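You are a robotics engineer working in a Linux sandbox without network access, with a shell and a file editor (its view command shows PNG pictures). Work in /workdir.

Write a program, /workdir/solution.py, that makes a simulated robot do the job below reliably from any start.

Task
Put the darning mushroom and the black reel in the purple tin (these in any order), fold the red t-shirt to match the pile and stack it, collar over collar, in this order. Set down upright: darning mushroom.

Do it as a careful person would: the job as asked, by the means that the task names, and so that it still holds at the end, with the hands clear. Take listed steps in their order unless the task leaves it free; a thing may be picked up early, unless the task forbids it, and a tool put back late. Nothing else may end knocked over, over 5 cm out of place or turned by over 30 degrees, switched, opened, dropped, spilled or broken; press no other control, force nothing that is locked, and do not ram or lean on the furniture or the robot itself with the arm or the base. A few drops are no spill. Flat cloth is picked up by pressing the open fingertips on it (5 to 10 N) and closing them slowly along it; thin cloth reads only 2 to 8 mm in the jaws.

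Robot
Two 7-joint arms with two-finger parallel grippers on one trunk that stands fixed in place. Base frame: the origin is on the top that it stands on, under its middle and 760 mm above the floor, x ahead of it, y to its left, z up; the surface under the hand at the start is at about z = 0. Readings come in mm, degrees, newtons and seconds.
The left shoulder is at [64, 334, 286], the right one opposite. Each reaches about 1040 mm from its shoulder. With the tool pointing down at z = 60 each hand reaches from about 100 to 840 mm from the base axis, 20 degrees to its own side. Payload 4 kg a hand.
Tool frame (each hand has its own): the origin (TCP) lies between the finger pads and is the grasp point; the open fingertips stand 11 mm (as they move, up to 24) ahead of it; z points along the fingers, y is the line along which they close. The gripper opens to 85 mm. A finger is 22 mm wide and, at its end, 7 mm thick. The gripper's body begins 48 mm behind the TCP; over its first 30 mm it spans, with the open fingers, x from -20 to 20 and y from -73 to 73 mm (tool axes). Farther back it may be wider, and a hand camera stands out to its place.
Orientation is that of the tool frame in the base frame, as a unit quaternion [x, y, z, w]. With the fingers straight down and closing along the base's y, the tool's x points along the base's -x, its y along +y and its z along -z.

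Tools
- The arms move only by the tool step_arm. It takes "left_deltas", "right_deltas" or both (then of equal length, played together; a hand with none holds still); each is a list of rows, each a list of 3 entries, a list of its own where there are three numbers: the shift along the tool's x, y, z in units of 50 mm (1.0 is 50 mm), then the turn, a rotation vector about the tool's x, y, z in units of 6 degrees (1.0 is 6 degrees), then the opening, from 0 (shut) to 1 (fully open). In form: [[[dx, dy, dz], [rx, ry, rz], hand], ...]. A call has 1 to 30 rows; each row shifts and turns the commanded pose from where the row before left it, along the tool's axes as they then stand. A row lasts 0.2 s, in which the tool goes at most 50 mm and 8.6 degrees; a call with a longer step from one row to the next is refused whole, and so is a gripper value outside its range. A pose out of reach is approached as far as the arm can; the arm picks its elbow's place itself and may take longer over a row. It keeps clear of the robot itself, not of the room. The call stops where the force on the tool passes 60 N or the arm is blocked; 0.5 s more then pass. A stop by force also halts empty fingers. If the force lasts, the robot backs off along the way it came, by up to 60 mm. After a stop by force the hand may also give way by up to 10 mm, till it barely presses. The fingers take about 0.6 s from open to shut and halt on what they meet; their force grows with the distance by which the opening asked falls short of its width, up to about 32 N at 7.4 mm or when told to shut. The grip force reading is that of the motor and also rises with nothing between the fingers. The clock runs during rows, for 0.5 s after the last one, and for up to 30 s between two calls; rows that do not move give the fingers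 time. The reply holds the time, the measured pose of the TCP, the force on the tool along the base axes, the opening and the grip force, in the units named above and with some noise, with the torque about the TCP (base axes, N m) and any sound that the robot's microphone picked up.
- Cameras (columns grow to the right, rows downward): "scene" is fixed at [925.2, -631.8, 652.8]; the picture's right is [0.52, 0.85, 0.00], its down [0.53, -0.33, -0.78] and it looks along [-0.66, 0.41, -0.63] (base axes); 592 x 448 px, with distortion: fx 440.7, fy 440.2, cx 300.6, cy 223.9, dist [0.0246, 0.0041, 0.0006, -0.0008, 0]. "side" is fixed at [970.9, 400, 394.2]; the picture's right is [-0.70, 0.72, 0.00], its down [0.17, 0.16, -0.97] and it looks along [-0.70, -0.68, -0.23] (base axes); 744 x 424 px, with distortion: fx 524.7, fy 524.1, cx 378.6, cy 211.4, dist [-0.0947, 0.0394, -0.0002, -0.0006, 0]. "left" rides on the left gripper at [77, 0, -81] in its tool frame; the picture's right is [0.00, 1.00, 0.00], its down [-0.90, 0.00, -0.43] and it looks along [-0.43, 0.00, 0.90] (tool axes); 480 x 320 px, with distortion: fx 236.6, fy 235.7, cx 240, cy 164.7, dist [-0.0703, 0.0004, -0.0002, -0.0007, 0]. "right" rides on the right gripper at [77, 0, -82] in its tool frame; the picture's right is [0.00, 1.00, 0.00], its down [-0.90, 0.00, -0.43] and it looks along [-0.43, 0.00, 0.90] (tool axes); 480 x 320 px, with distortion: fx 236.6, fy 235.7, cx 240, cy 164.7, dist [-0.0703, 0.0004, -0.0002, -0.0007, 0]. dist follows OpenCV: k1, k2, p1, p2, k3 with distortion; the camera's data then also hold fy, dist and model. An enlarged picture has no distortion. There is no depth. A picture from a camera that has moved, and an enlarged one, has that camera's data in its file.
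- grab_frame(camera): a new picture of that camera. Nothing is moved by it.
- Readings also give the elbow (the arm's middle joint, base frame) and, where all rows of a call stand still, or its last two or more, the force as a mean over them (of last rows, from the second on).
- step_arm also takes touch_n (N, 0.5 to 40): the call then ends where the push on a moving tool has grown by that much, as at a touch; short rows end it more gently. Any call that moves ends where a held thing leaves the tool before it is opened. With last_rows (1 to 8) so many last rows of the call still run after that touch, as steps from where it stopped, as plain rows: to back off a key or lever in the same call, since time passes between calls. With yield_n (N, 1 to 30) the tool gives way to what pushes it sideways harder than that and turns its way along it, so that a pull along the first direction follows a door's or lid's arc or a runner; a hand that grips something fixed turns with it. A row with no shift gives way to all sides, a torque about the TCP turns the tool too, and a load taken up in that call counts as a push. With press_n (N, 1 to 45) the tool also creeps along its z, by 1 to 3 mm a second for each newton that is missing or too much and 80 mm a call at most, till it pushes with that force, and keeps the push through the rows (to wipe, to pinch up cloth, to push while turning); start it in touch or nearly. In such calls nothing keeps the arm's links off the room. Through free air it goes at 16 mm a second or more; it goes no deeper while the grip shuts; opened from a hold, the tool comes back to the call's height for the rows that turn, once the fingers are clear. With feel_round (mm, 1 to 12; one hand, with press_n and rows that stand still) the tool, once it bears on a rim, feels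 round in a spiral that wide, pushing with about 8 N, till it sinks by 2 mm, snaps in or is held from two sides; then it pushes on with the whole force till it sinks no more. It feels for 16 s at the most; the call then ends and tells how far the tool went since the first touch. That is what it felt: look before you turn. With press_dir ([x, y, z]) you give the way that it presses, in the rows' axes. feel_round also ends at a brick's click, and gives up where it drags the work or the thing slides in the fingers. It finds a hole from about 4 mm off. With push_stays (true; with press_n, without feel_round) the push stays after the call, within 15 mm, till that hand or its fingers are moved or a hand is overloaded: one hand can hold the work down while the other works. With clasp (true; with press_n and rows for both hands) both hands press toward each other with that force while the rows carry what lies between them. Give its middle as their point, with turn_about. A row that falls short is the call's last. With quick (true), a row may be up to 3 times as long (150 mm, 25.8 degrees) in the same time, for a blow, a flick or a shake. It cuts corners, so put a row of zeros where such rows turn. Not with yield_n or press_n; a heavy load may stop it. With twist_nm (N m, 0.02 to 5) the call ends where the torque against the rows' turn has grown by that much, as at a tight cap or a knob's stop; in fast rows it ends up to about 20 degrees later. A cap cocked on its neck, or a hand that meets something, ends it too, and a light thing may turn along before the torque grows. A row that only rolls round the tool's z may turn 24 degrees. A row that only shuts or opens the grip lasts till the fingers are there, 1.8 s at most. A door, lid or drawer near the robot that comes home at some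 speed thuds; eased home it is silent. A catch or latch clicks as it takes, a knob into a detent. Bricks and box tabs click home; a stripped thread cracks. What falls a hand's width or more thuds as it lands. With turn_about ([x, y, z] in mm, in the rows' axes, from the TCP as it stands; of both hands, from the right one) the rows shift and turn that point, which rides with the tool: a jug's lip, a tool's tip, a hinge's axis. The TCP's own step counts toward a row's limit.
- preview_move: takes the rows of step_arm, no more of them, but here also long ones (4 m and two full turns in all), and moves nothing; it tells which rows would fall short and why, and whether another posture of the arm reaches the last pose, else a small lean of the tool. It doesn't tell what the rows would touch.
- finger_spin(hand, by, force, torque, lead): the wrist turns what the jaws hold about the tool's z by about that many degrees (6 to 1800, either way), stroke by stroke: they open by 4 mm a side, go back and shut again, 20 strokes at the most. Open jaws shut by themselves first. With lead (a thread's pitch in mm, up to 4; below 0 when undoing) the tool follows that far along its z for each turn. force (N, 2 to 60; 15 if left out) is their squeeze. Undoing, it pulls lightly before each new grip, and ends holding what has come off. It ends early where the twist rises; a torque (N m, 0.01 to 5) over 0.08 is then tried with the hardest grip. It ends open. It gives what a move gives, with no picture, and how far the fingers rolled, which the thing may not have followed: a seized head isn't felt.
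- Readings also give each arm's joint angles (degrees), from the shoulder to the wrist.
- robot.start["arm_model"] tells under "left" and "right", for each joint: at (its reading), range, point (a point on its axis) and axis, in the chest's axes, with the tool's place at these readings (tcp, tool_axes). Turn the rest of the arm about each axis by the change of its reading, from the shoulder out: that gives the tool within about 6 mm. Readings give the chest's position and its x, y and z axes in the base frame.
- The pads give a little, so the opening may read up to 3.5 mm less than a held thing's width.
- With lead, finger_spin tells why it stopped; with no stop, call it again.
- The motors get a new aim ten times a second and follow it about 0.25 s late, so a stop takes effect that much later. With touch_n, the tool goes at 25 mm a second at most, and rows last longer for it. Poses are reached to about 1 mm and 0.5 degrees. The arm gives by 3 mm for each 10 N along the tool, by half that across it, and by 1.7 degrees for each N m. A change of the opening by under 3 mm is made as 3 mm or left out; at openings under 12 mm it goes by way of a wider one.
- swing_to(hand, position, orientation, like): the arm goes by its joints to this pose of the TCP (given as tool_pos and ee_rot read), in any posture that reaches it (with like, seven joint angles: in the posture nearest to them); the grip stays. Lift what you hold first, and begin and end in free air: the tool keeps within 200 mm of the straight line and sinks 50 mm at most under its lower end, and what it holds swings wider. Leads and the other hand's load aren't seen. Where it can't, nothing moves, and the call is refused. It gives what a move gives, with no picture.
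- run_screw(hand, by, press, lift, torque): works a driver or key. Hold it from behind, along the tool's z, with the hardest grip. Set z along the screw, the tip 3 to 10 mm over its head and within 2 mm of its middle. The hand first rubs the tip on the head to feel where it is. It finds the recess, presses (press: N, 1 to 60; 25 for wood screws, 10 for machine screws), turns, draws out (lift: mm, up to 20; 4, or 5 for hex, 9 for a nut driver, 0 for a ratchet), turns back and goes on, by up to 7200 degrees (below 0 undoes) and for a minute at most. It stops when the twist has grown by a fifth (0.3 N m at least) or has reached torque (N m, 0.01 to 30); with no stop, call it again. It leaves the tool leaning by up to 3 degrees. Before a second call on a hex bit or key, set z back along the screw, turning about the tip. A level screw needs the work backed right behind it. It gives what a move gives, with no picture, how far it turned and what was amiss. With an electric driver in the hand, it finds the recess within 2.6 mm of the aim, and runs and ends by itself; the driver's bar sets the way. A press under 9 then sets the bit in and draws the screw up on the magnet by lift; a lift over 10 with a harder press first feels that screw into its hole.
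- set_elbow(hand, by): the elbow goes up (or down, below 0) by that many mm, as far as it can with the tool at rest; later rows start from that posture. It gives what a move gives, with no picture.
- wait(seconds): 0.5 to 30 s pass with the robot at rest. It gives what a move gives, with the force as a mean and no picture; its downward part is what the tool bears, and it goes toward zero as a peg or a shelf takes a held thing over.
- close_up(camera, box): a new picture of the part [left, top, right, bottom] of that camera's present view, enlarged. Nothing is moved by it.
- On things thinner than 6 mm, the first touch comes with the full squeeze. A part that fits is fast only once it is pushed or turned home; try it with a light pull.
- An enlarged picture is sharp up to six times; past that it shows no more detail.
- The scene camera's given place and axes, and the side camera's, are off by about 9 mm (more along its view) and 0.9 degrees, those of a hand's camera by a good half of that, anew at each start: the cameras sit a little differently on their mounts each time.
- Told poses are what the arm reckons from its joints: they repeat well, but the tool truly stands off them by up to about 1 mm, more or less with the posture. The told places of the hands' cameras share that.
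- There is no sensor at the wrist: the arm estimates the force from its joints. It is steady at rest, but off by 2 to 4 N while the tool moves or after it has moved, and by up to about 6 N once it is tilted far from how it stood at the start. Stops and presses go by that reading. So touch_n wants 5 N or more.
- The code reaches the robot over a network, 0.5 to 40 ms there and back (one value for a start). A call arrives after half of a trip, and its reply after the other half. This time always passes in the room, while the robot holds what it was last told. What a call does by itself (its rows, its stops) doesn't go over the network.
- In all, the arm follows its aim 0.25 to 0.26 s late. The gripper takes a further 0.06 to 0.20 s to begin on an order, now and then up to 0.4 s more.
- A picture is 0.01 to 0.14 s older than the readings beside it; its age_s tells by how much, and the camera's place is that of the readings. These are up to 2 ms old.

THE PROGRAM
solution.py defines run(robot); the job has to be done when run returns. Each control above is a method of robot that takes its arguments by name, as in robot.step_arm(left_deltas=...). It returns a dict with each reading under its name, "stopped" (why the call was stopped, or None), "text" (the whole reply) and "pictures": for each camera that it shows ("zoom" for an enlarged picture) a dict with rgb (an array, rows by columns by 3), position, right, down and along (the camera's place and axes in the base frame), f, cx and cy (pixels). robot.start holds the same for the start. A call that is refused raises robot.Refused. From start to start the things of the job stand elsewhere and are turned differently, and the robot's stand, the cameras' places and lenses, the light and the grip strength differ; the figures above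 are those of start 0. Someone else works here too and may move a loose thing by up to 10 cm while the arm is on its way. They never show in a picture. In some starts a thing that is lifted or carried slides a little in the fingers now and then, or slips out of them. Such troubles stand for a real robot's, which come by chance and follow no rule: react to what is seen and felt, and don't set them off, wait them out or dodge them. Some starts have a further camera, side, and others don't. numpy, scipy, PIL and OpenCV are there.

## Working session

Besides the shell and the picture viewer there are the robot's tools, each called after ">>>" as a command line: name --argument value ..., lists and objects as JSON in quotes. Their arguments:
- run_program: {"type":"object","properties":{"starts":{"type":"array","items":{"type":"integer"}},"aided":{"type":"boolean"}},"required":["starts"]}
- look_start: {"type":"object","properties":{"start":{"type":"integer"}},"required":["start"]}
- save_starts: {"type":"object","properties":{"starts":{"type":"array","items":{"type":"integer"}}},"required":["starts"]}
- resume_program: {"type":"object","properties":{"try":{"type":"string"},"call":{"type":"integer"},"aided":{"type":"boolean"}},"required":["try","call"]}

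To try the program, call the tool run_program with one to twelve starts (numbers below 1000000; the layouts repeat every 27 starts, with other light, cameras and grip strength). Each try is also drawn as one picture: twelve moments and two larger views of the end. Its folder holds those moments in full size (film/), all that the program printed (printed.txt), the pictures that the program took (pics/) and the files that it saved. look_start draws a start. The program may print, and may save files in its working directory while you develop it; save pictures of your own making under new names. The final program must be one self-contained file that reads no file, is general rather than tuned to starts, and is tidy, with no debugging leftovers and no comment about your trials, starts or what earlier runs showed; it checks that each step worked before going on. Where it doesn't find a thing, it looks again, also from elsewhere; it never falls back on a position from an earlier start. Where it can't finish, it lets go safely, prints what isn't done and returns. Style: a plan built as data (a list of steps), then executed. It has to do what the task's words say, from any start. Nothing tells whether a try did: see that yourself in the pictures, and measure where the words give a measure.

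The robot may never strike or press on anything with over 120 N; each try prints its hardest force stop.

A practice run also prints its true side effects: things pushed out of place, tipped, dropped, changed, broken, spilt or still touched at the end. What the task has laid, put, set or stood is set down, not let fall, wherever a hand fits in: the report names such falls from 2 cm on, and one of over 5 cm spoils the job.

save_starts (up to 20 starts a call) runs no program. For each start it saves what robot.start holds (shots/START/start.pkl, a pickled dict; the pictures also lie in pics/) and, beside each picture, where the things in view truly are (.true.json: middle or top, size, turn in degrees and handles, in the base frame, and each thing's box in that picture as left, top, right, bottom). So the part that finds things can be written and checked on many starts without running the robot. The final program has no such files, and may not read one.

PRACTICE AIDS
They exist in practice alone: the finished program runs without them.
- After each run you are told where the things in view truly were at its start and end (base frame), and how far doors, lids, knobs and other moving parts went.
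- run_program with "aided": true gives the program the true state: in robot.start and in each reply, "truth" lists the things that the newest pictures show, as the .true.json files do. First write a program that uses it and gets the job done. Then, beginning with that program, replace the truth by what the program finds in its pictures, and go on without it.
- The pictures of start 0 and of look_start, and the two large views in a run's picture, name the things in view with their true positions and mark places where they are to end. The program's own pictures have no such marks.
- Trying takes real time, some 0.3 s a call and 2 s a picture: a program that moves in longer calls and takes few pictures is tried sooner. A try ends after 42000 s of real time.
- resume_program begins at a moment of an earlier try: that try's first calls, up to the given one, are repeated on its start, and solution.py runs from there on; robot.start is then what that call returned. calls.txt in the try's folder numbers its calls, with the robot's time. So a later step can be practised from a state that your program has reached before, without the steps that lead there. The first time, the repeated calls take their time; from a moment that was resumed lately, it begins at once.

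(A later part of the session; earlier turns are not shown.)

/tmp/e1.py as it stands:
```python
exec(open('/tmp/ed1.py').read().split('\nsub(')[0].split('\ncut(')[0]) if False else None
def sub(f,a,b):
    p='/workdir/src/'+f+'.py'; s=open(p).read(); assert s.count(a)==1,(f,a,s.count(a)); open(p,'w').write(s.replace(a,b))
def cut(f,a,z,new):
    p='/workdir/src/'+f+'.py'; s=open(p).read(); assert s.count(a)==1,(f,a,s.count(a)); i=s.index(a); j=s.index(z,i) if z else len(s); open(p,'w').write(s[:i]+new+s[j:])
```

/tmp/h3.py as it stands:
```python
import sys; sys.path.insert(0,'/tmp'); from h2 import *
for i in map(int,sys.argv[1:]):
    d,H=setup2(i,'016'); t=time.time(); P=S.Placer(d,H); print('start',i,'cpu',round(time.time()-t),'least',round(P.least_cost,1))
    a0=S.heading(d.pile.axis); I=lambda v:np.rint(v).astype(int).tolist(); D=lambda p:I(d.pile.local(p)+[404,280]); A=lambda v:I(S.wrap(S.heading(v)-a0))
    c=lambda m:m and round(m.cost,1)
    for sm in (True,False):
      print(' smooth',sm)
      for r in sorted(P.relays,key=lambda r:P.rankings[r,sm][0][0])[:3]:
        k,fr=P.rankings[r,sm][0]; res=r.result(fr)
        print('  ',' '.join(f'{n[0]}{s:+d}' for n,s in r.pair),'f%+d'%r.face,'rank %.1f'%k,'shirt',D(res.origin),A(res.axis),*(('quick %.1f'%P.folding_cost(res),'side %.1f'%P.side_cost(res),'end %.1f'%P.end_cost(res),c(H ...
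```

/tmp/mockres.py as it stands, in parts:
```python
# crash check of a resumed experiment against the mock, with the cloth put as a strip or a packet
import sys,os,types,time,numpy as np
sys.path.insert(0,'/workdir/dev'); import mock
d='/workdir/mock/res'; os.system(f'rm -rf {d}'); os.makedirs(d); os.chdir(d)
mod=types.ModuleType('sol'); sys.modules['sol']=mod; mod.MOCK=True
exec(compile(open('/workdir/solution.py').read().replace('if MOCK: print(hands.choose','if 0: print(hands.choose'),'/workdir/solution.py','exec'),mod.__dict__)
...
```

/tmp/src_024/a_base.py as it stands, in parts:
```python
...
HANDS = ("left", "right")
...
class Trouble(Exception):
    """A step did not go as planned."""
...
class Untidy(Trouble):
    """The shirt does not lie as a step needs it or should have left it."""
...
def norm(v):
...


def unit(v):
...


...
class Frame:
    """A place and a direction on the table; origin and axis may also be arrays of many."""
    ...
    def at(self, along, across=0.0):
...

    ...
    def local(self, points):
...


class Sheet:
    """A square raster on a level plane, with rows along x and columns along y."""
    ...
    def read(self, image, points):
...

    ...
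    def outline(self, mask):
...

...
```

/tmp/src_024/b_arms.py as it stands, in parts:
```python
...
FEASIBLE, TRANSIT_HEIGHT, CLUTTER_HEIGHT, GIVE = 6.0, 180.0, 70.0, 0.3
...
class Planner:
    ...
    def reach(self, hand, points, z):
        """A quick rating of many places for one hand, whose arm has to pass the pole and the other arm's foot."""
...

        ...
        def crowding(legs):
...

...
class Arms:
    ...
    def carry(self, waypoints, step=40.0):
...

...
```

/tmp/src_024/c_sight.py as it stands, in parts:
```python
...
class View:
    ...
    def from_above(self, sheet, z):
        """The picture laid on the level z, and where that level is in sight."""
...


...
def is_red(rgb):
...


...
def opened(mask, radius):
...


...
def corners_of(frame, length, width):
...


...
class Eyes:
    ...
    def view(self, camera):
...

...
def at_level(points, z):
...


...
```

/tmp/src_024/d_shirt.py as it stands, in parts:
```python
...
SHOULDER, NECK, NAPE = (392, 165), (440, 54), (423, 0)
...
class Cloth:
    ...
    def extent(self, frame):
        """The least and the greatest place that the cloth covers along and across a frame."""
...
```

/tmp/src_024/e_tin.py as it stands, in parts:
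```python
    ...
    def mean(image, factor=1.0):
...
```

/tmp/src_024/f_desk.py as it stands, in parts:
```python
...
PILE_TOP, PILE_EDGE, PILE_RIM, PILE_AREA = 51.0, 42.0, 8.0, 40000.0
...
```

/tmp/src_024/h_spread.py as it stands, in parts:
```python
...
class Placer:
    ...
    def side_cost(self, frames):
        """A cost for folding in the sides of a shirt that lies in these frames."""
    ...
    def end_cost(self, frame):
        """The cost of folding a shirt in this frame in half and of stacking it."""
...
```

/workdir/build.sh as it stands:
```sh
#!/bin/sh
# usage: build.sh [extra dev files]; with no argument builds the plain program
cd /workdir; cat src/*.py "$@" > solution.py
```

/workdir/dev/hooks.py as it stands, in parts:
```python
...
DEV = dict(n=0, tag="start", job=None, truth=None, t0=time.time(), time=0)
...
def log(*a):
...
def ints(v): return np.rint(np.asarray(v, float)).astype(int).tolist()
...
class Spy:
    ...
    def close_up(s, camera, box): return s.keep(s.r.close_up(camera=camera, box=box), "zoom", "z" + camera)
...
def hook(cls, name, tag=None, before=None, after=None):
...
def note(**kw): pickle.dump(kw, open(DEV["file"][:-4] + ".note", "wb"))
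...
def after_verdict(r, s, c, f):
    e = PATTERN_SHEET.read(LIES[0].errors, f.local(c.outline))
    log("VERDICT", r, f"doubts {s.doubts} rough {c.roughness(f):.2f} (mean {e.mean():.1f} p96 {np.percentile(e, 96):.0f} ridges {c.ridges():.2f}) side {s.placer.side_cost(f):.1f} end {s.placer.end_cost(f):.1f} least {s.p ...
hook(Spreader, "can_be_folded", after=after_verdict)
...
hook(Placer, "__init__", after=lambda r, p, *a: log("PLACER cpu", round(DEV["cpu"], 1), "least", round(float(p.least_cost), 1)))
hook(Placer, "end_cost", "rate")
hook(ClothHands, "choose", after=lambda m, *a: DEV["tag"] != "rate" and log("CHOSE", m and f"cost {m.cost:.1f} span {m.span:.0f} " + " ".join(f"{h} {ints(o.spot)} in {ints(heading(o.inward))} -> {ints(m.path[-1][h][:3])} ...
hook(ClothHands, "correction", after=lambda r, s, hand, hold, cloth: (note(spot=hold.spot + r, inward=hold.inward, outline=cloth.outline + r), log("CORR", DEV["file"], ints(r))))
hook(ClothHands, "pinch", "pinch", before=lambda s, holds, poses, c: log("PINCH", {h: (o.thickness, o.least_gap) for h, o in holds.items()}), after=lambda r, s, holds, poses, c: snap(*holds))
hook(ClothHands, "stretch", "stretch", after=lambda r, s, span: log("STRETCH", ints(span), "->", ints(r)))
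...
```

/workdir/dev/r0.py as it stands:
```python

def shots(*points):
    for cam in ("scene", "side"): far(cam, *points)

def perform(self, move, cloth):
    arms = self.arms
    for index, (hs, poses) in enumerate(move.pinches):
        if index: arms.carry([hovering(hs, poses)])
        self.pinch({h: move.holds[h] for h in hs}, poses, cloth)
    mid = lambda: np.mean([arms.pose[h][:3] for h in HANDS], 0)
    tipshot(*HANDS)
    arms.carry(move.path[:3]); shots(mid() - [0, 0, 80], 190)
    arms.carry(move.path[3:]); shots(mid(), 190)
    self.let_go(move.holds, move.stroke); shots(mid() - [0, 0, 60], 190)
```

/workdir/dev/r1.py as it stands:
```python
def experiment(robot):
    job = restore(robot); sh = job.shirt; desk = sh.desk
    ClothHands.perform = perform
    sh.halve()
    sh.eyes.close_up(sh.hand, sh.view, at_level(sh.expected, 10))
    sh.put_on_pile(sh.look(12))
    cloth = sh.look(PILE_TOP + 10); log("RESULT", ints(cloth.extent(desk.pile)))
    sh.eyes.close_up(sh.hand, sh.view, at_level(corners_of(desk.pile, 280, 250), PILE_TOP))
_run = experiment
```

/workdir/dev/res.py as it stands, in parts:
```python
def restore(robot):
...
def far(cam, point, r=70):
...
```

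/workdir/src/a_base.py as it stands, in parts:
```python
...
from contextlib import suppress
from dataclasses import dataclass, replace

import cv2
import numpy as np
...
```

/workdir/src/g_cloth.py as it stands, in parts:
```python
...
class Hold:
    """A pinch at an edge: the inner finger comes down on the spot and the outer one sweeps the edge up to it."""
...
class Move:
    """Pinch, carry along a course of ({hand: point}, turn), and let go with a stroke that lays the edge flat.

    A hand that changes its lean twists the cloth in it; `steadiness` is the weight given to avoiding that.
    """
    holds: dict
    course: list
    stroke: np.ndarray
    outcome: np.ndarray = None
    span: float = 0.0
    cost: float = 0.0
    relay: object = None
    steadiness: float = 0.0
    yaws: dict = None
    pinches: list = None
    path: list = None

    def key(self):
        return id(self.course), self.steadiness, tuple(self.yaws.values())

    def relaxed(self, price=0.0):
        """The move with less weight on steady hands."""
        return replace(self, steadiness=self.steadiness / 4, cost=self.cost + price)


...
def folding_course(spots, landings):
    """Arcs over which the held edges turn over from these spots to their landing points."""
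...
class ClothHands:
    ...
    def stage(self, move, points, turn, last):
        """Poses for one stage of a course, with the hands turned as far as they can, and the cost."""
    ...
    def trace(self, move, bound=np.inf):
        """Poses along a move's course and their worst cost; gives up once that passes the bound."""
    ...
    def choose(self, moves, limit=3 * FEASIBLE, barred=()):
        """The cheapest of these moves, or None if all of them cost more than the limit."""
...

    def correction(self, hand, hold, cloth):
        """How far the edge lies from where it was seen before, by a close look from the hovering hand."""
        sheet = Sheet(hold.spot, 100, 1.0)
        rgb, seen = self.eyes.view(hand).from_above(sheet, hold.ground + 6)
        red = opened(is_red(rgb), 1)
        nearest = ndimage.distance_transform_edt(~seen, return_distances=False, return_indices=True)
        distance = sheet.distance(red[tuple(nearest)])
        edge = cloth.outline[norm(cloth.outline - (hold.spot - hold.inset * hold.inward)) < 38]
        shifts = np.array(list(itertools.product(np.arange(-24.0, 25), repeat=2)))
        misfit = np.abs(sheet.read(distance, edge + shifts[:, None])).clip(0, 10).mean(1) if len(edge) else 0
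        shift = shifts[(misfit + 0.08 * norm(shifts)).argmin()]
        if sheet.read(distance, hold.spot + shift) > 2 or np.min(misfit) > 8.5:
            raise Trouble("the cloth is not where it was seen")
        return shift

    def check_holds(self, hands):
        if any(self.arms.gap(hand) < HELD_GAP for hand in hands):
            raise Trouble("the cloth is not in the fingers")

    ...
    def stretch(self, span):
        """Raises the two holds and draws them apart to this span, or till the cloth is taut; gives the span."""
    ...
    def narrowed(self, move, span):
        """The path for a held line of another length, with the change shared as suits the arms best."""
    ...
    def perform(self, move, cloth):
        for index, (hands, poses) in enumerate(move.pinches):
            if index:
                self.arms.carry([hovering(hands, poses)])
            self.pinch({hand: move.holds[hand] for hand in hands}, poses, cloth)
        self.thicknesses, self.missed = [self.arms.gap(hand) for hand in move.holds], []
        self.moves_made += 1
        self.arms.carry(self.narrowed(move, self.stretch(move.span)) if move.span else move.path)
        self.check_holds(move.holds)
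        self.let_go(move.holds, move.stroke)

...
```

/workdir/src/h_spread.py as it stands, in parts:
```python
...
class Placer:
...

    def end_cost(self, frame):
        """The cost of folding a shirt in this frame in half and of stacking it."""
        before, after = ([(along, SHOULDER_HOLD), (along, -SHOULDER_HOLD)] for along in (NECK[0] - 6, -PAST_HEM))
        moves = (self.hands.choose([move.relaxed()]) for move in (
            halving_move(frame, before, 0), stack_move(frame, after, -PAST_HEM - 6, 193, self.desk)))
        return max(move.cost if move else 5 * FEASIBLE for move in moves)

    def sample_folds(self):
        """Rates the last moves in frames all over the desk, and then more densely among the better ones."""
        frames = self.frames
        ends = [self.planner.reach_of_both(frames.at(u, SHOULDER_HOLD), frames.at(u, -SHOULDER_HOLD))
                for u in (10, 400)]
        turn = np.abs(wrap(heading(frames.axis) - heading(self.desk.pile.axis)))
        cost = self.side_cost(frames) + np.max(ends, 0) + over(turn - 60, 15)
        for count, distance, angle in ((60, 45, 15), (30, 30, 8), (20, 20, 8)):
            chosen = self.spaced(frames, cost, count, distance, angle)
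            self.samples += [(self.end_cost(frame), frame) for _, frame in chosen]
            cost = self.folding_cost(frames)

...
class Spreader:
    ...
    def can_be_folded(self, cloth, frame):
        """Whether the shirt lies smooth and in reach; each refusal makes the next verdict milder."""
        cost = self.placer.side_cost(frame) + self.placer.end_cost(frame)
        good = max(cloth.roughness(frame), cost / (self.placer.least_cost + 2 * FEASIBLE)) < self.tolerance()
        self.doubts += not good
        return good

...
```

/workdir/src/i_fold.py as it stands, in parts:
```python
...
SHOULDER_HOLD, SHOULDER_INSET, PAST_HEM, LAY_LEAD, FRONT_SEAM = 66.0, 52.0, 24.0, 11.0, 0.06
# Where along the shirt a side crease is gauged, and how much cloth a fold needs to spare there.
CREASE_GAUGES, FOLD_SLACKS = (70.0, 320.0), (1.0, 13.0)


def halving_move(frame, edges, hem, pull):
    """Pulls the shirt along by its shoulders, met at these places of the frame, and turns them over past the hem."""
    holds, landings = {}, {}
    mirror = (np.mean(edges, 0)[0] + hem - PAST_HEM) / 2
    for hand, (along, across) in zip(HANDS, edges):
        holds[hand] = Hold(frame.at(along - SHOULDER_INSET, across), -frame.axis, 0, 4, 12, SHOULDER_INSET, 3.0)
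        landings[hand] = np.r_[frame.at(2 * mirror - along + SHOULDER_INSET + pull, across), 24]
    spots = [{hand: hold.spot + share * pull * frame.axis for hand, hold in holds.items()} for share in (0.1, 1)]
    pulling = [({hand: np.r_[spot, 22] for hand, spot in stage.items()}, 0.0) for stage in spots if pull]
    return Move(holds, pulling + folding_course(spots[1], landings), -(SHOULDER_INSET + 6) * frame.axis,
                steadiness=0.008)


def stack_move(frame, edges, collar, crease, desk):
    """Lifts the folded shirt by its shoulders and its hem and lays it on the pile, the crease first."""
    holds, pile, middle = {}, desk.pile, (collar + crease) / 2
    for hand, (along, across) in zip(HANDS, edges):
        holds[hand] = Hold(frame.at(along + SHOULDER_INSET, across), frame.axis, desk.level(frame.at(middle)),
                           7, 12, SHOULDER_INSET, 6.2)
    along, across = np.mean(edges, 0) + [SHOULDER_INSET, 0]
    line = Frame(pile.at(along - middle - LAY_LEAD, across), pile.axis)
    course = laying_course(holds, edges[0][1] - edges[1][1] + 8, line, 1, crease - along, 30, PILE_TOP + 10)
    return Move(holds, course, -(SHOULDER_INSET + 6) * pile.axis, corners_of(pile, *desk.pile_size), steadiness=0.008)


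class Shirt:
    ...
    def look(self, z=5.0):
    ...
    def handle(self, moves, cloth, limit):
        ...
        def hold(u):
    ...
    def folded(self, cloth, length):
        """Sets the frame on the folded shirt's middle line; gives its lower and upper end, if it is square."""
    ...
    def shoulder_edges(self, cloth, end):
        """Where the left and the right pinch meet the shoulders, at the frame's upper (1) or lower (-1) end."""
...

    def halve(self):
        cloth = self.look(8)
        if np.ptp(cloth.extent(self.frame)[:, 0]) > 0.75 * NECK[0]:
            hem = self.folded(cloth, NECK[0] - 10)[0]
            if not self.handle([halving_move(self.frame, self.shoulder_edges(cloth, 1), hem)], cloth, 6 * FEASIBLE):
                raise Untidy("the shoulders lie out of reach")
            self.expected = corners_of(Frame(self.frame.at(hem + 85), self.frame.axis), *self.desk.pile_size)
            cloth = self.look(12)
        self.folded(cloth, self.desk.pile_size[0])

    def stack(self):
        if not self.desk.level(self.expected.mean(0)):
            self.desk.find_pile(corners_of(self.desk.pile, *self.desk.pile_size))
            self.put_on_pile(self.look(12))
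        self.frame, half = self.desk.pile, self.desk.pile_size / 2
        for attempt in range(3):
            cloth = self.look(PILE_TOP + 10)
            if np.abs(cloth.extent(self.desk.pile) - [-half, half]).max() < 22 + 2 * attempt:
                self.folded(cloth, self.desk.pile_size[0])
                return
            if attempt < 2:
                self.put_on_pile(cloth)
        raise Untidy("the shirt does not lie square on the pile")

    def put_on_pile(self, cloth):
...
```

```bash
cd /workdir && cat > /tmp/ed31.py <<'EOF'
exec(open('/tmp/e1.py').read())
cut('h_spread','    def end_cost(self, frame):','    def sample_folds','''    def ending(self, frame):
        """The cost of folding a shirt in this frame in half and of stacking it, and how far to pull it for that."""
        before, after = ([(along, SHOULDER_HOLD), (along, -SHOULDER_HOLD)] for along in (NECK[0] - 6, -PAST_HEM))
        best = 5 * FEASIBLE, 0.0
        for pull in PULLS:
            swept = corners_of(Frame(frame.at(NECK[0] - 60 + pull / 2), frame.axis), pull, 190)
            price = pull / 90 + self.desk.crowding(swept, 250).max()
            halving = self.hands.choose([halving_move(frame, before, 0, pull).relaxed(price)], best[0])
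            stacking = halving and self.hands.choose([stack_move(
                Frame(frame.at(pull), frame.axis), after, -PAST_HEM - 6, 193, self.desk).relaxed(price)], best[0])
            if stacking:
                best = max(halving.cost, stacking.cost), pull
        return best

''')
sub('h_spread','self.samples += [(self.end_cost(frame), frame) for _, frame in chosen]','self.samples += [(self.ending(frame)[0], frame) for _, frame in chosen]')
sub('h_spread','cost = self.placer.side_cost(frame) + self.placer.end_cost(frame)','cost = self.placer.side_cost(frame) + self.placer.ending(frame)[0]')
sub('h_spread','''                for u in (10, 400)]''','''                for u in (120, 400)]''')
sub('i_fold','''CREASE_GAUGES, FOLD_SLACKS = (70.0, 320.0), (1.0, 13.0)
''','''CREASE_GAUGES, FOLD_SLACKS = (70.0, 320.0), (1.0, 13.0)

# How far the shirt may be pulled along before it is folded in half, so that it does not end too near the robot.
PULLS = (180.0, 90.0, 0.0)
''')
sub('i_fold','''            hem = self.folded(cloth, NECK[0] - 10)[0]
            if not self.handle([halving_move(self.frame, self.shoulder_edges(cloth, 1), hem)], cloth, 6 * FEASIBLE):
                raise Untidy("the shoulders lie out of reach")
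            self.expected = corners_of(Frame(self.frame.at(hem + 85), self.frame.axis), *self.desk.pile_size)
''','''            hem, pull = self.folded(cloth, NECK[0] - 10)[0], self.spreader.placer.ending(self.frame)[1]
            move = halving_move(self.frame, self.shoulder_edges(cloth, 1), hem, pull)
            if not self.handle([move], cloth, 6 * FEASIBLE):
                raise Untidy("the shoulders lie out of reach")
            self.expected = corners_of(Frame(self.frame.at(hem + pull + 85), self.frame.axis), *self.desk.pile_size)
''')
EOF
python3 /tmp/ed31.py
sed -i 's/s.placer.end_cost(f):.1f}/s.placer.ending(f)[0]:.1f}/; s/hook(Placer, "end_cost", "rate")/hook(Placer, "ending", "rate")/' dev/hooks.py
python3 - <<'EOF'
p='/workdir/dev/r1.py'; s=open(p).read()
s=s.replace("    sh.halve()\n","    import types; sh.spreader = types.SimpleNamespace(placer=types.SimpleNamespace(ending=lambda f: (0, 180.0)))\n    sh.halve()\n")
s=s.replace("    arms.carry(move.path[:3]); shots(mid() - [0, 0, 80], 190)\n    arms.carry(move.path[3:]); shots(mid(), 190)\n","    k = 2 if len(move.path) == 7 else 3\n    arms.carry(move.path[:k]); shots(np.r_[mid()[:2] - 200 * (k == 2) * DEV['job'].shirt.frame.axis, mid()[2] - 80 * (k == 3)], 260 if k == 2 else 190)\n    arms.carry(move.path[k:]); shots(mid(), 190)\n")
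open(p,'w').write(s)
p='/tmp/h3.py'; s=open(p).read()
s=s.replace("'end %.1f'%P.end_cost(res),c(H.choose([S.halving_move(res,[(434,66),(434,-66)],0)],99)),c(H.choose([S.stack_move(res,[(-24,66),(-24,-66)],-30,193,d)],99)))","'end %.1f pull %d'%(e:=P.ending(res)),c(H.choose([S.halving_move(res,[(434,66),(434,-66)],0,e[1])],99)),c(H.choose([S.stack_move(S.Frame(res.at(e[1]),res.axis),[(-24,66),(-24,-66)],-30,193,d)],99)))")
open(p,'w').write(s)
EOF
./build.sh dev/hooks.py dev/res.py dev/r0.py dev/r1.py && N=2500 python3 /tmp/mockres.py 13 416 -506 39 strip | cut -c1-220
```

```text
-5] | r [580 -426 -6 -54 -11 15] F[0 0 0] g68.0 j[-17 59 1 69 -12 67 -30] 
  . pinch t=72.0 n4 [0s] l [514 -337 -6 -54 15 -19] F[0 0 0] g68.0 j[56 68 -1 48 5 39 -5] | r [580 -426 -7 -54 -10 15] F[0 0 0] g68.0 j[-18 59 0 70 -12 66 -30] 
SEAT {'left': [-2.0, -3.5], 'right': [-2.0, -3.5]}
  . pinch t=75.3 n14 [0s] l [540 -319 -2 -54 19 -16] F[0 0 0] g3.5 j[57 68 3 48 7 40 -8] | r [606 -407 -3 -54 -6 18] F[0 0 0] g3.5 j[-19 59 -2 70 -15 64 -28] 
  . pinch t=76.0 n1 [0s] l [540 -319 -2 -54 19 -16] F[0 0 0] g18.0 j[57 68 3 48 7 40 -8] | r [606 -407 -3 -54 -6 18] F[0 0 0] g18.0 j[-19 58 -2 70 -16 64 -28] 
  . pinch t=76.9 n2 [0s] l [519 -334 14 -54 19 -16] F[0 0 0] g68.0 j[59 67 3 48 8 42 -10] | r [584 -423 13 -54 -6 18] F[0 0 0] g68.0 j[-20 55 -2 73 -15 64 -26] 
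  . pinch t=78.2 n4 [0s] l [519 -334 -5 -54 14 -19] F[0 0 0] g68.0 j[55 68 -3 48 5 39 -4] | r [584 -423 -6 -54 -11 15] F[0 0 0] g68.0 j[-17 59 1 68 -12 68 -31] 
  . pinch t=79.5 n4 [0s] l [519 -334 -6 -54 15 -19] F[0 0 0] g68.0 j[55 68 -2 48 5 39 -5] | r [584 -423 -7 -54 -10 15] F[0 0 0] g68.0 j[-17 59 0 69 -12 67 -30] 
SEAT {'left': [-2.0, -3.5], 'right': [-2.0, -3.5]}
  . pinch t=82.8 n14 [0s] l [544 -316 -3 -54 19 -16] F[0 0 0] g3.5 j[57 68 3 48 7 40 -7] | r [610 -404 -4 -54 -6 18] F[0 0 0] g3.5 j[-18 59 -2 69 -15 64 -29] 
TIPS shut left z[-7.4, -8.9] cmd[-7.4, -8.9] pitch 6.3 lean -24 F0 g3.5 | right z[-7.4, -8.9] cmd[-7.4, -8.9] pitch 6.3 lean 18 F0 g3.5
  . start t=87.5 n21 [1s] l [481 114 215 -42 14 -21] F[0 0 0] g3.5 j[10 14 -7 111 -23 38 42] | r [569 31 215 -42 -7 14] F[0 0 0] g3.5 j[26 46 -1 51 -15 83 -67] 
  . start t=90.4 n12 [0s] l [360 -14 76 -42 19 -6] F[0 0 0] g3.5 j[68 28 14 120 19 18 -33] | r [448 -97 75 -42 -18 16] F[0 0 0] g3.5 j[13 42 -5 91 -20 60 -47] 
  . letgo t=93.3 n12 [0s] l [320 -56 142 -42 19 -6] F[0 0 0] g30.0 j[71 22 7 112 21 34 -40] | r [408 -140 141 -42 -18 16] F[0 0 0] g30.0 j[11 31 -2 98 -20 66 -44] 
  . look t=95.5 swing [0s] l [406 35 295 -40 10 -8] F[0 0 0] g30.0 j[40 10 0 94 0 62 0] like[40 10 0 94 0 62 0]
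  . look t=97.7 swing [0s] r [408 -140 180 -42 -18 16] F[0 0 0] g30.0 j[10 28 -4 95 -19 72 -47] like[13 28 0 95 0 72 -54]
  . look t=98.4 n1 [0s] l [406 35 295 -40 10 -8] F[0 0 0] g40.0 j[40 10 0 94 0 62 0] | r [408 -140 180 -42 -18 16] F[0 0 0] g30.0 j[10 28 -4 95 -19 72 -47] 
LOOK p014_look_left.pkl t=98.4 wall=10 spread 0.18 truth [[391, 33, 51], [484, -92, 51], [578, 25, 51], [488, 87, 51], [424, -51, 51]] 0 0
RESULT [[-76, -95], [105, 80]]
END t 98.4 wall 10
```

View /workdir/start0/pics/000_scene.png

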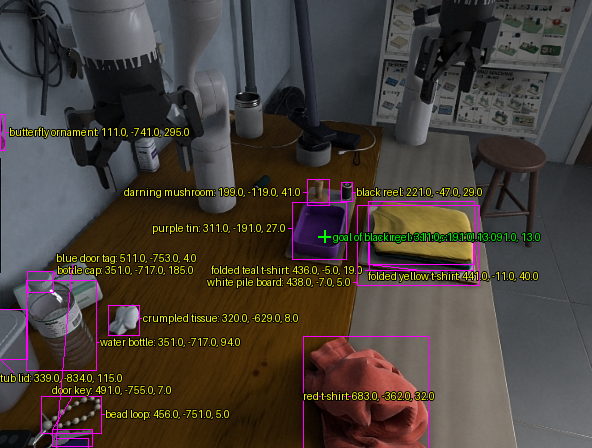

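>>> resume_program --try "016_start13" --call 235 --aided true

```text
start 13: the program ran to its end; ended at 433 s after 88 calls; force stops 0; side effects: none; picture: runs/025_start13/film.png
truly, at the start (base frame, mm): darning mushroom middle [199.0, -119.0, 41.0], turned 135.0 degrees; purple tin top [311.0, -191.0, 13.0], turned 135.0 degrees; black reel middle [221.0, -47.0, 29.0], turned 135.0 degrees; red t-shirt middle [688.0, -363.0, 35.0], its own corners (two of the hem, then the upper outer ends) [[714.0, -398.0, 1.0], [665.0, -377.0, 2.0], [600.0, -288.0, 1.0], [757.0, -350.0, 1.0]], the middle of its top edge [668.0, -341.0, 56.0], 18% lying open; bottle cap middle [351.0, -717.0, 185.0], turned 147.0 degrees; water bottle middle [351.0, -717.0, 94.0], turned 147.0 degrees; butterfly ornament middle [112.0, -741.0, 295.0], turned 135.0 degrees; folded yellow t-shirt middle [442.0, -2.0, 40.0], turned 136.0 degrees; crumpled tissue middle [320.0, -629.0, 8.0], its own corners [[343.0, -640.0, 0.0], [324.0, -607.0, 0.0], [301.0, -620.0, 0.0], [315.0, -656.0, 0.0]], 56% lying open; tub lid middle [339.0, -834.0, 115.0], turned 139.0 degrees; folded teal t-shirt middle [437.0, 5.0, 19.0], turned 134.0 degrees; white pile board middle [440.0, 3.0, 5.0], turned 135.0 degrees; aerial cable end middle [-10.0, -599.0, 363.0]; tissue pack middle [210.0, -715.0, 26.0]; bead loop middle [456.0, -751.0, 5.0], turned to 0.0 degrees (shut -35.0, open 35.0); purple tin middle [311.0, -191.0, 27.0], turned 135.0 degrees
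truly, at the end (base frame, mm): darning mushroom middle [332.0, -215.0, 45.0], turned 135.0 degrees; purple tin top [311.0, -191.0, 13.0], turned 135.0 degrees; black reel middle [287.0, -168.0, 33.0], turned 117.0 degrees; red t-shirt middle [452.0, 6.0, 64.0], its own corners (two of the hem, then the upper outer ends) [[442.0, -115.0, 64.0], [371.0, -39.0, 61.0], [431.0, 43.0, 69.0], [467.0, -15.0, 61.0]], the middle of its top edge [358.0, -65.0, 52.0], 29% lying open; folded yellow t-shirt middle [442.0, -2.0, 40.0], turned 136.0 degrees; folded teal t-shirt middle [437.0, 5.0, 19.0], turned 134.0 degrees; white pile board middle [440.0, 3.0, 5.0], turned 135.0 degrees; purple tin middle [311.0, -191.0, 27.0], turned 135.0 degrees; small work board middle [272.0, -152.0, 5.0], turned 135.0 degrees
truly, parts that move: bead loop turns from -35 (shut) to 35 (open) degrees: 0 at the start, 0 to 0 on the way, 0 at the end; blue door tag turns from -35 (shut) to 35 (open) degrees: -0 at the start, -0 to -0 on the way, -0 at the end; door key turns from -35 (shut) to 35 (open) degrees: 0 at the start, 0 to 0 on the way, 0 at the end; black door tag turns from -35 (shut) to 35 (open) degrees: -0 at the start, -0 to -0 on the way, -0 at the end; cellar key turns from -35 (shut) to 35 (open) degrees: 0 at the start, 0 to 0 on the way, 0 at the end; key fob turns from -35 (shut) to 35 (open) degrees: -0 at the start, -0 to -0 on the way, -0 at the end
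```

```bash
cd /workdir && ls runs/025_start13 | head -60 && grep -v '^  \.' runs/025_start13/log.txt | cut -c1-260; cat dev/pics.py
```

```text
calls.txt
film
film.png
log.txt
p000_start_left.pkl
p001_start_right.pkl
p002_look_right.pkl
p003_look_right.pkl
p004_look_right.note
p004_look_right.pkl
p005_pinch_left.note
p005_pinch_left.pkl
p006_pinch_left.pkl
p007_pinch_right.note
p007_pinch_right.pkl
p008_pinch_right.pkl
p009_start_zleft.pkl
p010_start_zright.pkl
p011_start_scene.pkl
p012_start_zscene.pkl
p013_start_side.pkl
p014_start_zside.pkl
p015_start_zscene.pkl
p016_start_zside.pkl
p017_letgo_scene.pkl
p018_letgo_left.pkl
p019_letgo_right.pkl
p020_letgo_left.pkl
p021_letgo_right.pkl
p022_start_zscene.pkl
p023_start_zside.pkl
p024_look_right.note
p024_look_right.pkl
p025_start_zright.pkl
p026_look_right.pkl
p027_look_right.note
p027_look_right.pkl
p028_pinch_left.note
p028_pinch_left.pkl
p029_pinch_right.note
p029_pinch_right.pkl
p030_pinch_left.pkl
p031_pinch_right.pkl
p032_start_zleft.pkl
p033_start_zright.pkl
p034_start_zscene.pkl
p035_start_zside.pkl
p036_start_zscene.pkl
p037_start_zside.pkl
p038_letgo_scene.pkl
p039_letgo_left.pkl
p040_letgo_right.pkl
p041_letgo_left.pkl
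p042_letgo_right.pkl
p043_start_zscene.pkl
p044_start_zside.pkl
p045_look_left.note
p045_look_left.pkl
p046_start_zleft.pkl
p047_end_scene.pkl
STEP halve
LOOK p004_look_right.pkl t=346.3 wall=28 spread 0.52 truth [[454, -549, 10], [401, -473, 23], [653, -321, 8], [674, -312, 31], [746, -238, 2]] 0.54 42.0
FOLDED 430 [[1, -97], [437, 97]] pile [[-394, -467], [47, -232]] area 788 ridges 0.6
   -> [416, -507] 39 [[2, -98], [437, 98]] fill 0.93
CHOSE cost 7.7 span 0 left [672, -216] in -141 -> [543, -333, 34] right [753, -320] in -141 -> [630, -434, 28] stroke -141 cpu 0.8
  PREVIEW 21 every row is in reach
PINCH {'left': (4, 3.0)}
CORR p005_pinch_left.pkl [3, -3]
SEAT {'left': [3.6, -0.1]}
TIPS shut left z[3.5, 0.3] cmd[0.6, -2.1] pitch 14.2 lean 31 F10 g6.8
PINCH {'right': (4, 3.0)}
CORR p007_pinch_right.pkl [-10, 8]
SEAT {'right': [3.4, -1.1]}
TIPS shut right z[2.6, -0.7] cmd[0.4, -2.4] pitch 14.4 lean 18 F8 g6.4
LOOK p024_look_right.pkl t=394.5 wall=912 spread 0.27 truth [[611, -454, 7], [552, -381, 12], [626, -308, 19], [644, -377, 9], [540, -395, 5]] 0.28 38.0
FOLDED 223 [[158, -119], [380, 83]] pile [[-238, -480], [-5, -268]] area 411 ridges 0.62
   -> [426, -518] 39 [[158, -101], [379, 101]] fill 0.91
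LOOK p027_look_right.pkl t=397.4 wall=922 spread 0.27 truth [[611, -454, 7], [552, -381, 12], [626, -308, 19], [644, -377, 9], [540, -395, 5]] 0.28 38.0
FOLDED 223 [[159, -102], [380, 102]] pile [[-238, -478], [-5, -267]] area 411 ridges 0.62
   -> [426, -518] 39 [[159, -102], [380, 101]] fill 0.91
CHOSE cost 5.4 span 0 left [544, -327] in 39 -> [353, -1, 76] right [632, -426] in 39 -> [442, -83, 74] stroke -133 cpu 0.4
  PREVIEW 19 every row is in reach
PINCH {'left': (7, 6.2), 'right': (7, 6.2)}
CORR p028_pinch_left.pkl [1, -6]
CORR p029_pinch_right.pkl [-2, -2]
SEAT {'left': [6.9, -0.5], 'right': [3.9, -0.7]}
TIPS shut left z[6.9, 3.2] cmd[3.9, 0.4] pitch 14.4 lean -24 F10 g8.1 | right z[3.6, 0.1] cmd[0.9, -2.7] pitch 14.7 lean 18 F14 g7.2
LOOK p045_look_left.pkl t=433.0 wall=1596 spread 0.28 truth [[442, -115, 64], [371, -39, 61], [431, 43, 69], [467, -15, 61], [358, -65, 52]] 0.29 90.0
RESULT [[-117, -102], [110, 99]]
END t 433.0 wall 1599
# pics.py RUN start:n,n,... [start:n..] : raw pictures side by side (480x320 each)
import sys; sys.path.insert(0,'/workdir/dev')
from S import *
ims=[]; W=int(os.environ.get('W',400)); H=W*2//3
for a in sys.argv[2:]:
    s,ns=a.split(':')
    for n in ns.split(','):
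        f=glob.glob(f'/workdir/runs/{sys.argv[1]}_start{s}/p{int(n):03d}_*.pkl')[0]; p=pickle.load(open(f,'rb')); im=p['rgb'].astype('f4')
        if 'scene' in f and os.environ.get('CROP'):
            l,t,w=map(int,os.environ['CROP'].split(',')); im=im[t:t+w*2//3,l:l+w]
        im=im*min(3,120/np.percentile(im,75))
        ims.append(label(cv2.resize(im,(W,H),interpolation=cv2.INTER_AREA if im.shape[1]>W else cv2.INTER_CUBIC).clip(0,255).astype('u1'),s+' '+os.path.basename(f)[:-4]))
show(ims,int(os.environ.get('C',4)),.8)
```

```bash
cd /workdir && W=520 C=3 python3 dev/pics.py 025 13:4,12,14,15,16,22,25,34,35,43,44,46
```

```text
(no output)
```

View /workdir/view/a.png

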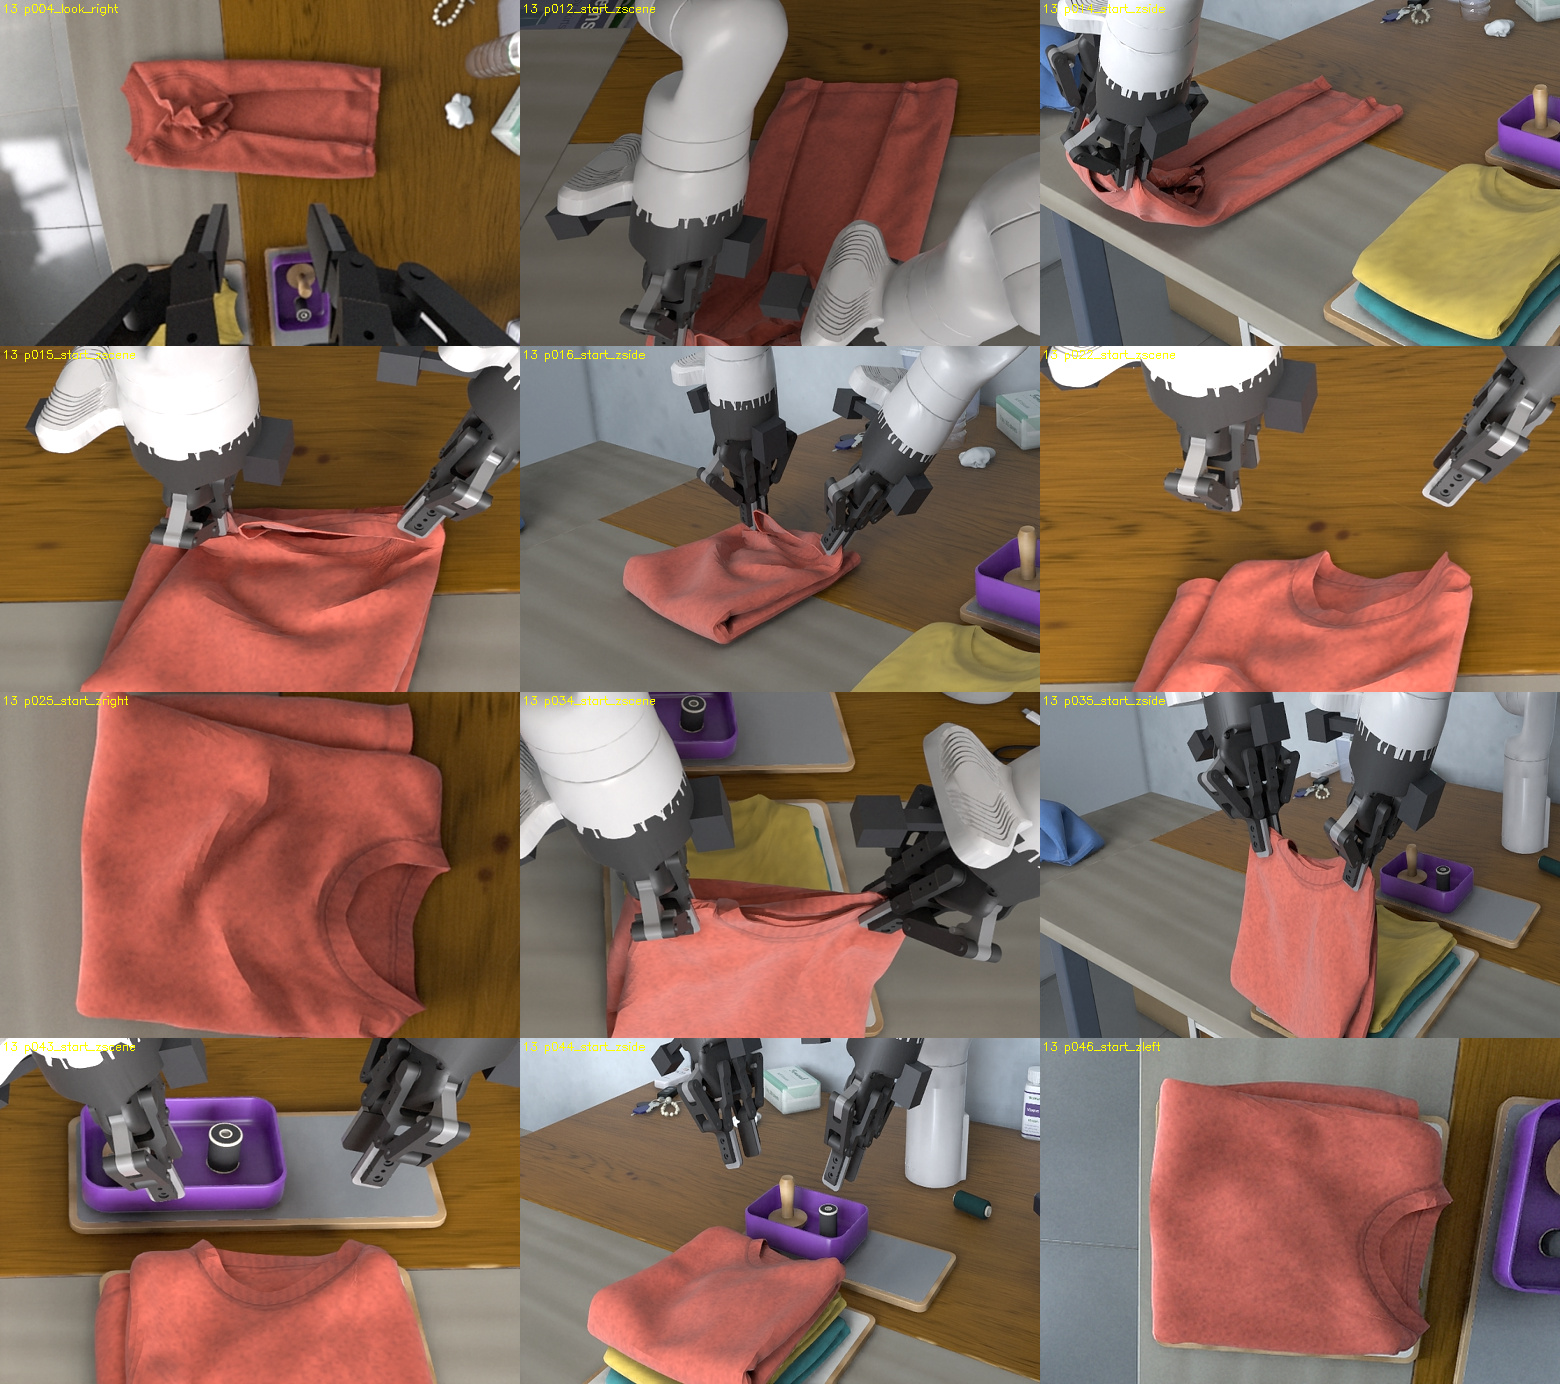

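```bash
cd /workdir && cat > /tmp/ed32.py <<'EOF'
exec(open('/tmp/e1.py').read())
sub('g_cloth','''    A hand that changes its lean twists the cloth in it; `steadiness` is the weight given to avoiding that.
''','''    A hand that changes its lean twists the cloth in it; `steadiness` is the weight given to avoiding that.
    `review` is called two stages before the end and gives the course anew.
''')
sub('g_cloth','''    steadiness: float = 0.0
    yaws''','''    steadiness: float = 0.0
    review: object = None
    yaws''')
cut('g_cloth','    def correction(self, hand, hold, cloth):','    def check_holds','''    def find_edge(self, hands, edge, z, reach):
        """How far an edge lies from these points, by a close look from the hands; None if it is not within reach."""
        sheet = Sheet(edge.mean(0), np.ptp(edge, axis=0).max() / 2 + reach + 40, 1.0)
        pictures = [self.eyes.view(hand).from_above(sheet, z) for hand in hands]
        red = opened(np.all([is_red(rgb) | ~seen for rgb, seen in pictures], 0), 1)
        unseen = np.all([~seen for _, seen in pictures], 0)
        nearest = ndimage.distance_transform_edt(unseen, return_distances=False, return_indices=True)
        distance = sheet.distance(red[tuple(nearest)])
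        shifts = np.array(list(itertools.product(np.arange(-reach, reach + 1), repeat=2)))
        misfit = np.abs(sheet.read(distance, edge + shifts[:, None])).clip(0, 10).mean(1)
        return shifts[(misfit + 1.9 * norm(shifts) / reach).argmin()] if misfit.min() < 8.5 else None

    def correction(self, hand, hold, cloth):
        """How far a hold lies from where it was seen before."""
        distances = norm(cloth.outline - (hold.spot - hold.inset * hold.inward))
        shift = self.find_edge([hand], cloth.outline[distances < max(38, distances.min() + 10)], hold.ground + 6, 24.0)
        if shift is None:
            raise Trouble("the cloth is not where it was seen")
        return shift

''')
sub('g_cloth','''        self.arms.carry(self.narrowed(move, self.stretch(move.span)) if move.span else move.path)
''','''        path = self.narrowed(move, self.stretch(move.span)) if move.span else move.path
        if move.review:
            self.arms.carry(path[:-2])
            path = self.trace(replace(move, course=move.review()[-2:]))[0]
        self.arms.carry(path)
''')
cut('i_fold','def halving_move(','def stack_move','''def halving_move(frame, edges, hem, pull, drift=0.0):
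    """Pulls the shirt along by its shoulders, met at these places of the frame, and turns them over past the hem."""
    holds = {hand: Hold(frame.at(along - SHOULDER_INSET, across), -frame.axis, 0, 4, 12, SHOULDER_INSET, 3.0)
             for hand, (along, across) in zip(HANDS, edges)}
    spots = [{hand: hold.spot + share * pull * frame.axis for hand, hold in holds.items()} for share in (0.1, 1)]
    pulling = [({hand: np.r_[spot, 22] for hand, spot in stage.items()}, 0.0) for stage in spots if pull]
    top, foot = frame.at(np.mean(edges, 0)[0] - SHOULDER_INSET + pull), frame.at(hem + pull) + drift
    axis = unit(top - foot)
    upper, lower = Frame(top, axis), Frame(foot + (SHOULDER_INSET - PAST_HEM) * axis, axis)
    landings = {hand: np.r_[lower.at(*upper.local(spot) * [-1, 1]), 24] for hand, spot in spots[1].items()}
    return Move(holds, pulling + folding_course(spots[1], landings), -(SHOULDER_INSET + 6) * axis, steadiness=0.008)


''')
cut('i_fold','    def halve(self):','    def stack(self):','''    def turn_down(self, cloth):
        """Turns the shoulders down onto the hem, which is looked for again on the way since a pull makes it drift."""
        hem, pull = self.folded(cloth, NECK[0] - 10)[0], self.spreader.placer.ending(self.frame)[1]
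        course = partial(halving_move, self.frame, self.shoulder_edges(cloth, 1), hem, pull)
        end = cloth.outline[self.frame.local(cloth.outline)[:, 0] < hem + 70] + pull * self.frame.axis

        def review():
            drift = self.hands.find_edge(HANDS, end, 8, 50.0)
            return course(0.0 if drift is None else drift).course

        if not self.handle([replace(course(), review=review)], cloth, 6 * FEASIBLE):
            raise Untidy("the shoulders lie out of reach")
        self.expected = corners_of(Frame(self.frame.at(hem + pull + 85), self.frame.axis), *self.desk.pile_size)

    def halve(self):
        cloth = self.look(8)
        if np.ptp(cloth.extent(self.frame)[:, 0]) > 0.75 * NECK[0]:
            self.turn_down(cloth)
            cloth = self.look(12)
        self.folded(cloth, self.desk.pile_size[0])

''')
sub('a_base','from dataclasses import dataclass, replace\n','from dataclasses import dataclass, replace\nfrom functools import partial\n')
EOF
python3 /tmp/ed32.py
cat > dev/r1.py <<'EOF'
def shots(*points):
    for cam in ("scene", "side"): far(cam, *points)
def experiment(robot):
    job = restore(robot); sh = job.shirt; desk = sh.desk
    import types; sh.spreader = types.SimpleNamespace(placer=types.SimpleNamespace(ending=lambda f: (0, 180.0)))
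    sh.halve()
    sh.eyes.close_up(sh.hand, sh.view, at_level(corners_of(Frame(sh.expected.mean(0), sh.frame.axis), 290, 260), 10))
    sh.put_on_pile(sh.look(12))
    cloth = sh.look(PILE_TOP + 10); log("RESULT", ints(cloth.extent(desk.pile)))
    sh.eyes.close_up(sh.hand, sh.view, at_level(corners_of(desk.pile, 280, 250), PILE_TOP))
    shots(np.r_[desk.pile.origin, 50], 150)
_run = experiment
EOF
python3 - <<'EOF'
p='/workdir/dev/hooks.py'; s=open(p).read()
s=s.replace('hook(ClothHands, "pinch", "pinch",','hook(ClothHands, "find_edge", after=lambda r, s, hands, edge, z, reach: len(hands) > 1 and (note(outline=edge + (0 if r is None else r), edge=edge), log("DRIFT", DEV["file"], None if r is None else ints(r))))\nhook(ClothHands, "pinch", "pinch",',1)
open(p,'w').write(s)
EOF
./build.sh dev/hooks.py dev/res.py dev/r0.py dev/r1.py && N=40000 python3 /tmp/mockres.py 13 416 -506 39 strip | grep -v '^  \.' | cut -c1-200; ls mock/res
```

```text
STEP halve
LOOK p002_look_right.pkl t=2.2 wall=1 spread 0.50 truth [[397, -483, 0], [435, -529, 0], [639, -249, 0], [714, -342, 0], [745, -240, 0]] 0 0
FOLDED 430 [[5, -87], [441, 94]] pile [[-395, -461], [53, -232]] area 759 ridges 0.11
   -> [414, -503] 39 [[5, -91], [441, 90]] fill 0.96
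CHOSE cost 8.2 span 0 left [673, -208] in -141 -> [543, -325, 34] right [757, -311] in -141 -> [627, -428, 28] stroke -141 cpu 0.7
  PREVIEW 21 every row is in reach
PINCH {'left': (4, 3.0)}
CORR p003_pinch_left.pkl [2, -5]
SEAT {'left': [-2.0, -3.5]}
TIPS shut left z[-5.0, -6.5] cmd[-5.0, -6.5] pitch 8.2 lean 30 F0 g3.5
PINCH {'right': (4, 3.0)}
CORR p004_pinch_right.pkl [1, 1]
SEAT {'right': [-2.0, -3.5]}
TIPS shut right z[-5.0, -6.5] cmd[-5.0, -6.5] pitch 8.0 lean 18 F0 g3.5
DRIFT p006_carry_right.pkl [-26, -3]
LOOK p009_look_right.pkl t=49.3 wall=6 spread 0.23 truth [[505, -371, 0], [556, -436, 0], [697, -336, 0], [644, -249, 0], [579, -352, 0]] 0 0
FOLDED 223 [[161, -79], [373, 102]] pile [[-236, -440], [-15, -241]] area 349 ridges 0.11
   -> [406, -494] 39 [[161, -89], [372, 91]] fill 0.92
LOOK p013_look_right.pkl t=55.9 wall=7 spread 0.23 truth [[505, -371, 0], [556, -436, 0], [697, -336, 0], [644, -249, 0], [579, -352, 0]] 0 0
FOLDED 223 [[161, -90], [372, 91]] pile [[-236, -440], [-15, -241]] area 349 ridges 0.11
   -> [406, -494] 39 [[161, -90], [372, 91]] fill 0.92
CHOSE cost 4.4 span 0 left [534, -305] in 39 -> [362, -3, 76] right [614, -410] in 39 -> [450, -86, 75] stroke -133 cpu 0.2
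  PREVIEW 19 every row is in reach
PINCH {'left': (7, 6.2), 'right': (7, 6.2)}
CORR p014_pinch_left.pkl [-3, -6]
CORR p015_pinch_right.pkl [-1, -4]
SEAT {'left': [-2.0, -3.5], 'right': [-2.0, -3.5]}
SEAT {'left': [-2.0, -3.5], 'right': [-2.0, -3.5]}
SEAT {'left': [-2.0, -3.5], 'right': [-2.0, -3.5]}
TIPS shut left z[-7.4, -8.9] cmd[-7.4, -8.9] pitch 6.3 lean -24 F0 g3.5 | right z[-7.4, -8.9] cmd[-7.4, -8.9] pitch 6.3 lean 18 F0 g3.5
LOOK p016_look_left.pkl t=99.6 wall=10 spread 0.18 truth [[393, 43, 51], [509, -21, 51], [522, -29, 51], [463, 86, 51], [408, -38, 51]] 0 0
RESULT [[-66, -94], [107, 89]]
END t 99.6 wall 10

log.txt
p000_start_left.pkl
p001_start_right.pkl
p002_look_right.note
p002_look_right.pkl
p003_pinch_left.note
p003_pinch_left.pkl
p004_pinch_right.note
p004_pinch_right.pkl
p005_carry_left.pkl
p006_carry_right.note
p006_carry_right.pkl
p007_look_right.pkl
p008_look_right.pkl
p009_look_right.note
p009_look_right.pkl
p010_start_zright.pkl
p011_look_right.pkl
p012_look_right.pkl
p013_look_right.note
p013_look_right.pkl
p014_pinch_left.note
p014_pinch_left.pkl
p015_pinch_right.note
p015_pinch_right.pkl
p016_look_left.note
p016_look_left.pkl
p017_start_zleft.pkl
```

```bash
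cd /workdir && head -12 dev/S.py; (nohup python3 /tmp/h3.py 1 11 13 > /tmp/h3.out 2>&1 &) ; sleep 3
```

```text
import sys,glob,types,pickle,os,numpy as np,cv2
from PIL import Image
S=types.ModuleType('sol'); sys.modules['sol']=S; exec(compile(''.join(open(f).read() for f in sorted(glob.glob('/workdir/src/*.py'))),'sol','exec'),S.__dict__)
_pl={}; WB=True; CAL=not os.environ.get('NOCAL'); OFF=pickle.load(open('/workdir/dev/offsets.pkl','rb'))
def view(f):
    p=pickle.load(open(f,'rb')); cam=f[:-4].split('_')[-1].lstrip('z'); st=int(f.split('start')[1].split('/')[0]); gp=f'/workdir/shots/{st}/start.pkl'
    v=S.View(p,p['gains'] if 'gains' in p else S.white_gains(pickle.load(open(gp,'rb'))['pictures'][cam]['rgb']) if os.path.exists(gp) and WB else 1.)
    if cam in S.HANDS and 'pose' in p and CAL: v.position+=S.axes_of(p['pose'][cam])@p.get('offset',OFF.get((st,cam),np.zeros(3)))
    v.T={}; v.p=p; v.name=f.split('start')[1].replace('.pkl','')
    for t in p.get('truth') or []:
        if 'centre' in t: v.T[t['name']]=t
    cam=f[:-4].split('_')[-1]; cam=cam[1:] if cam[0]=='z' else cam; v.cam=cam; v.zoom=f[:-4].split('_')[-1][0]=='z'
```

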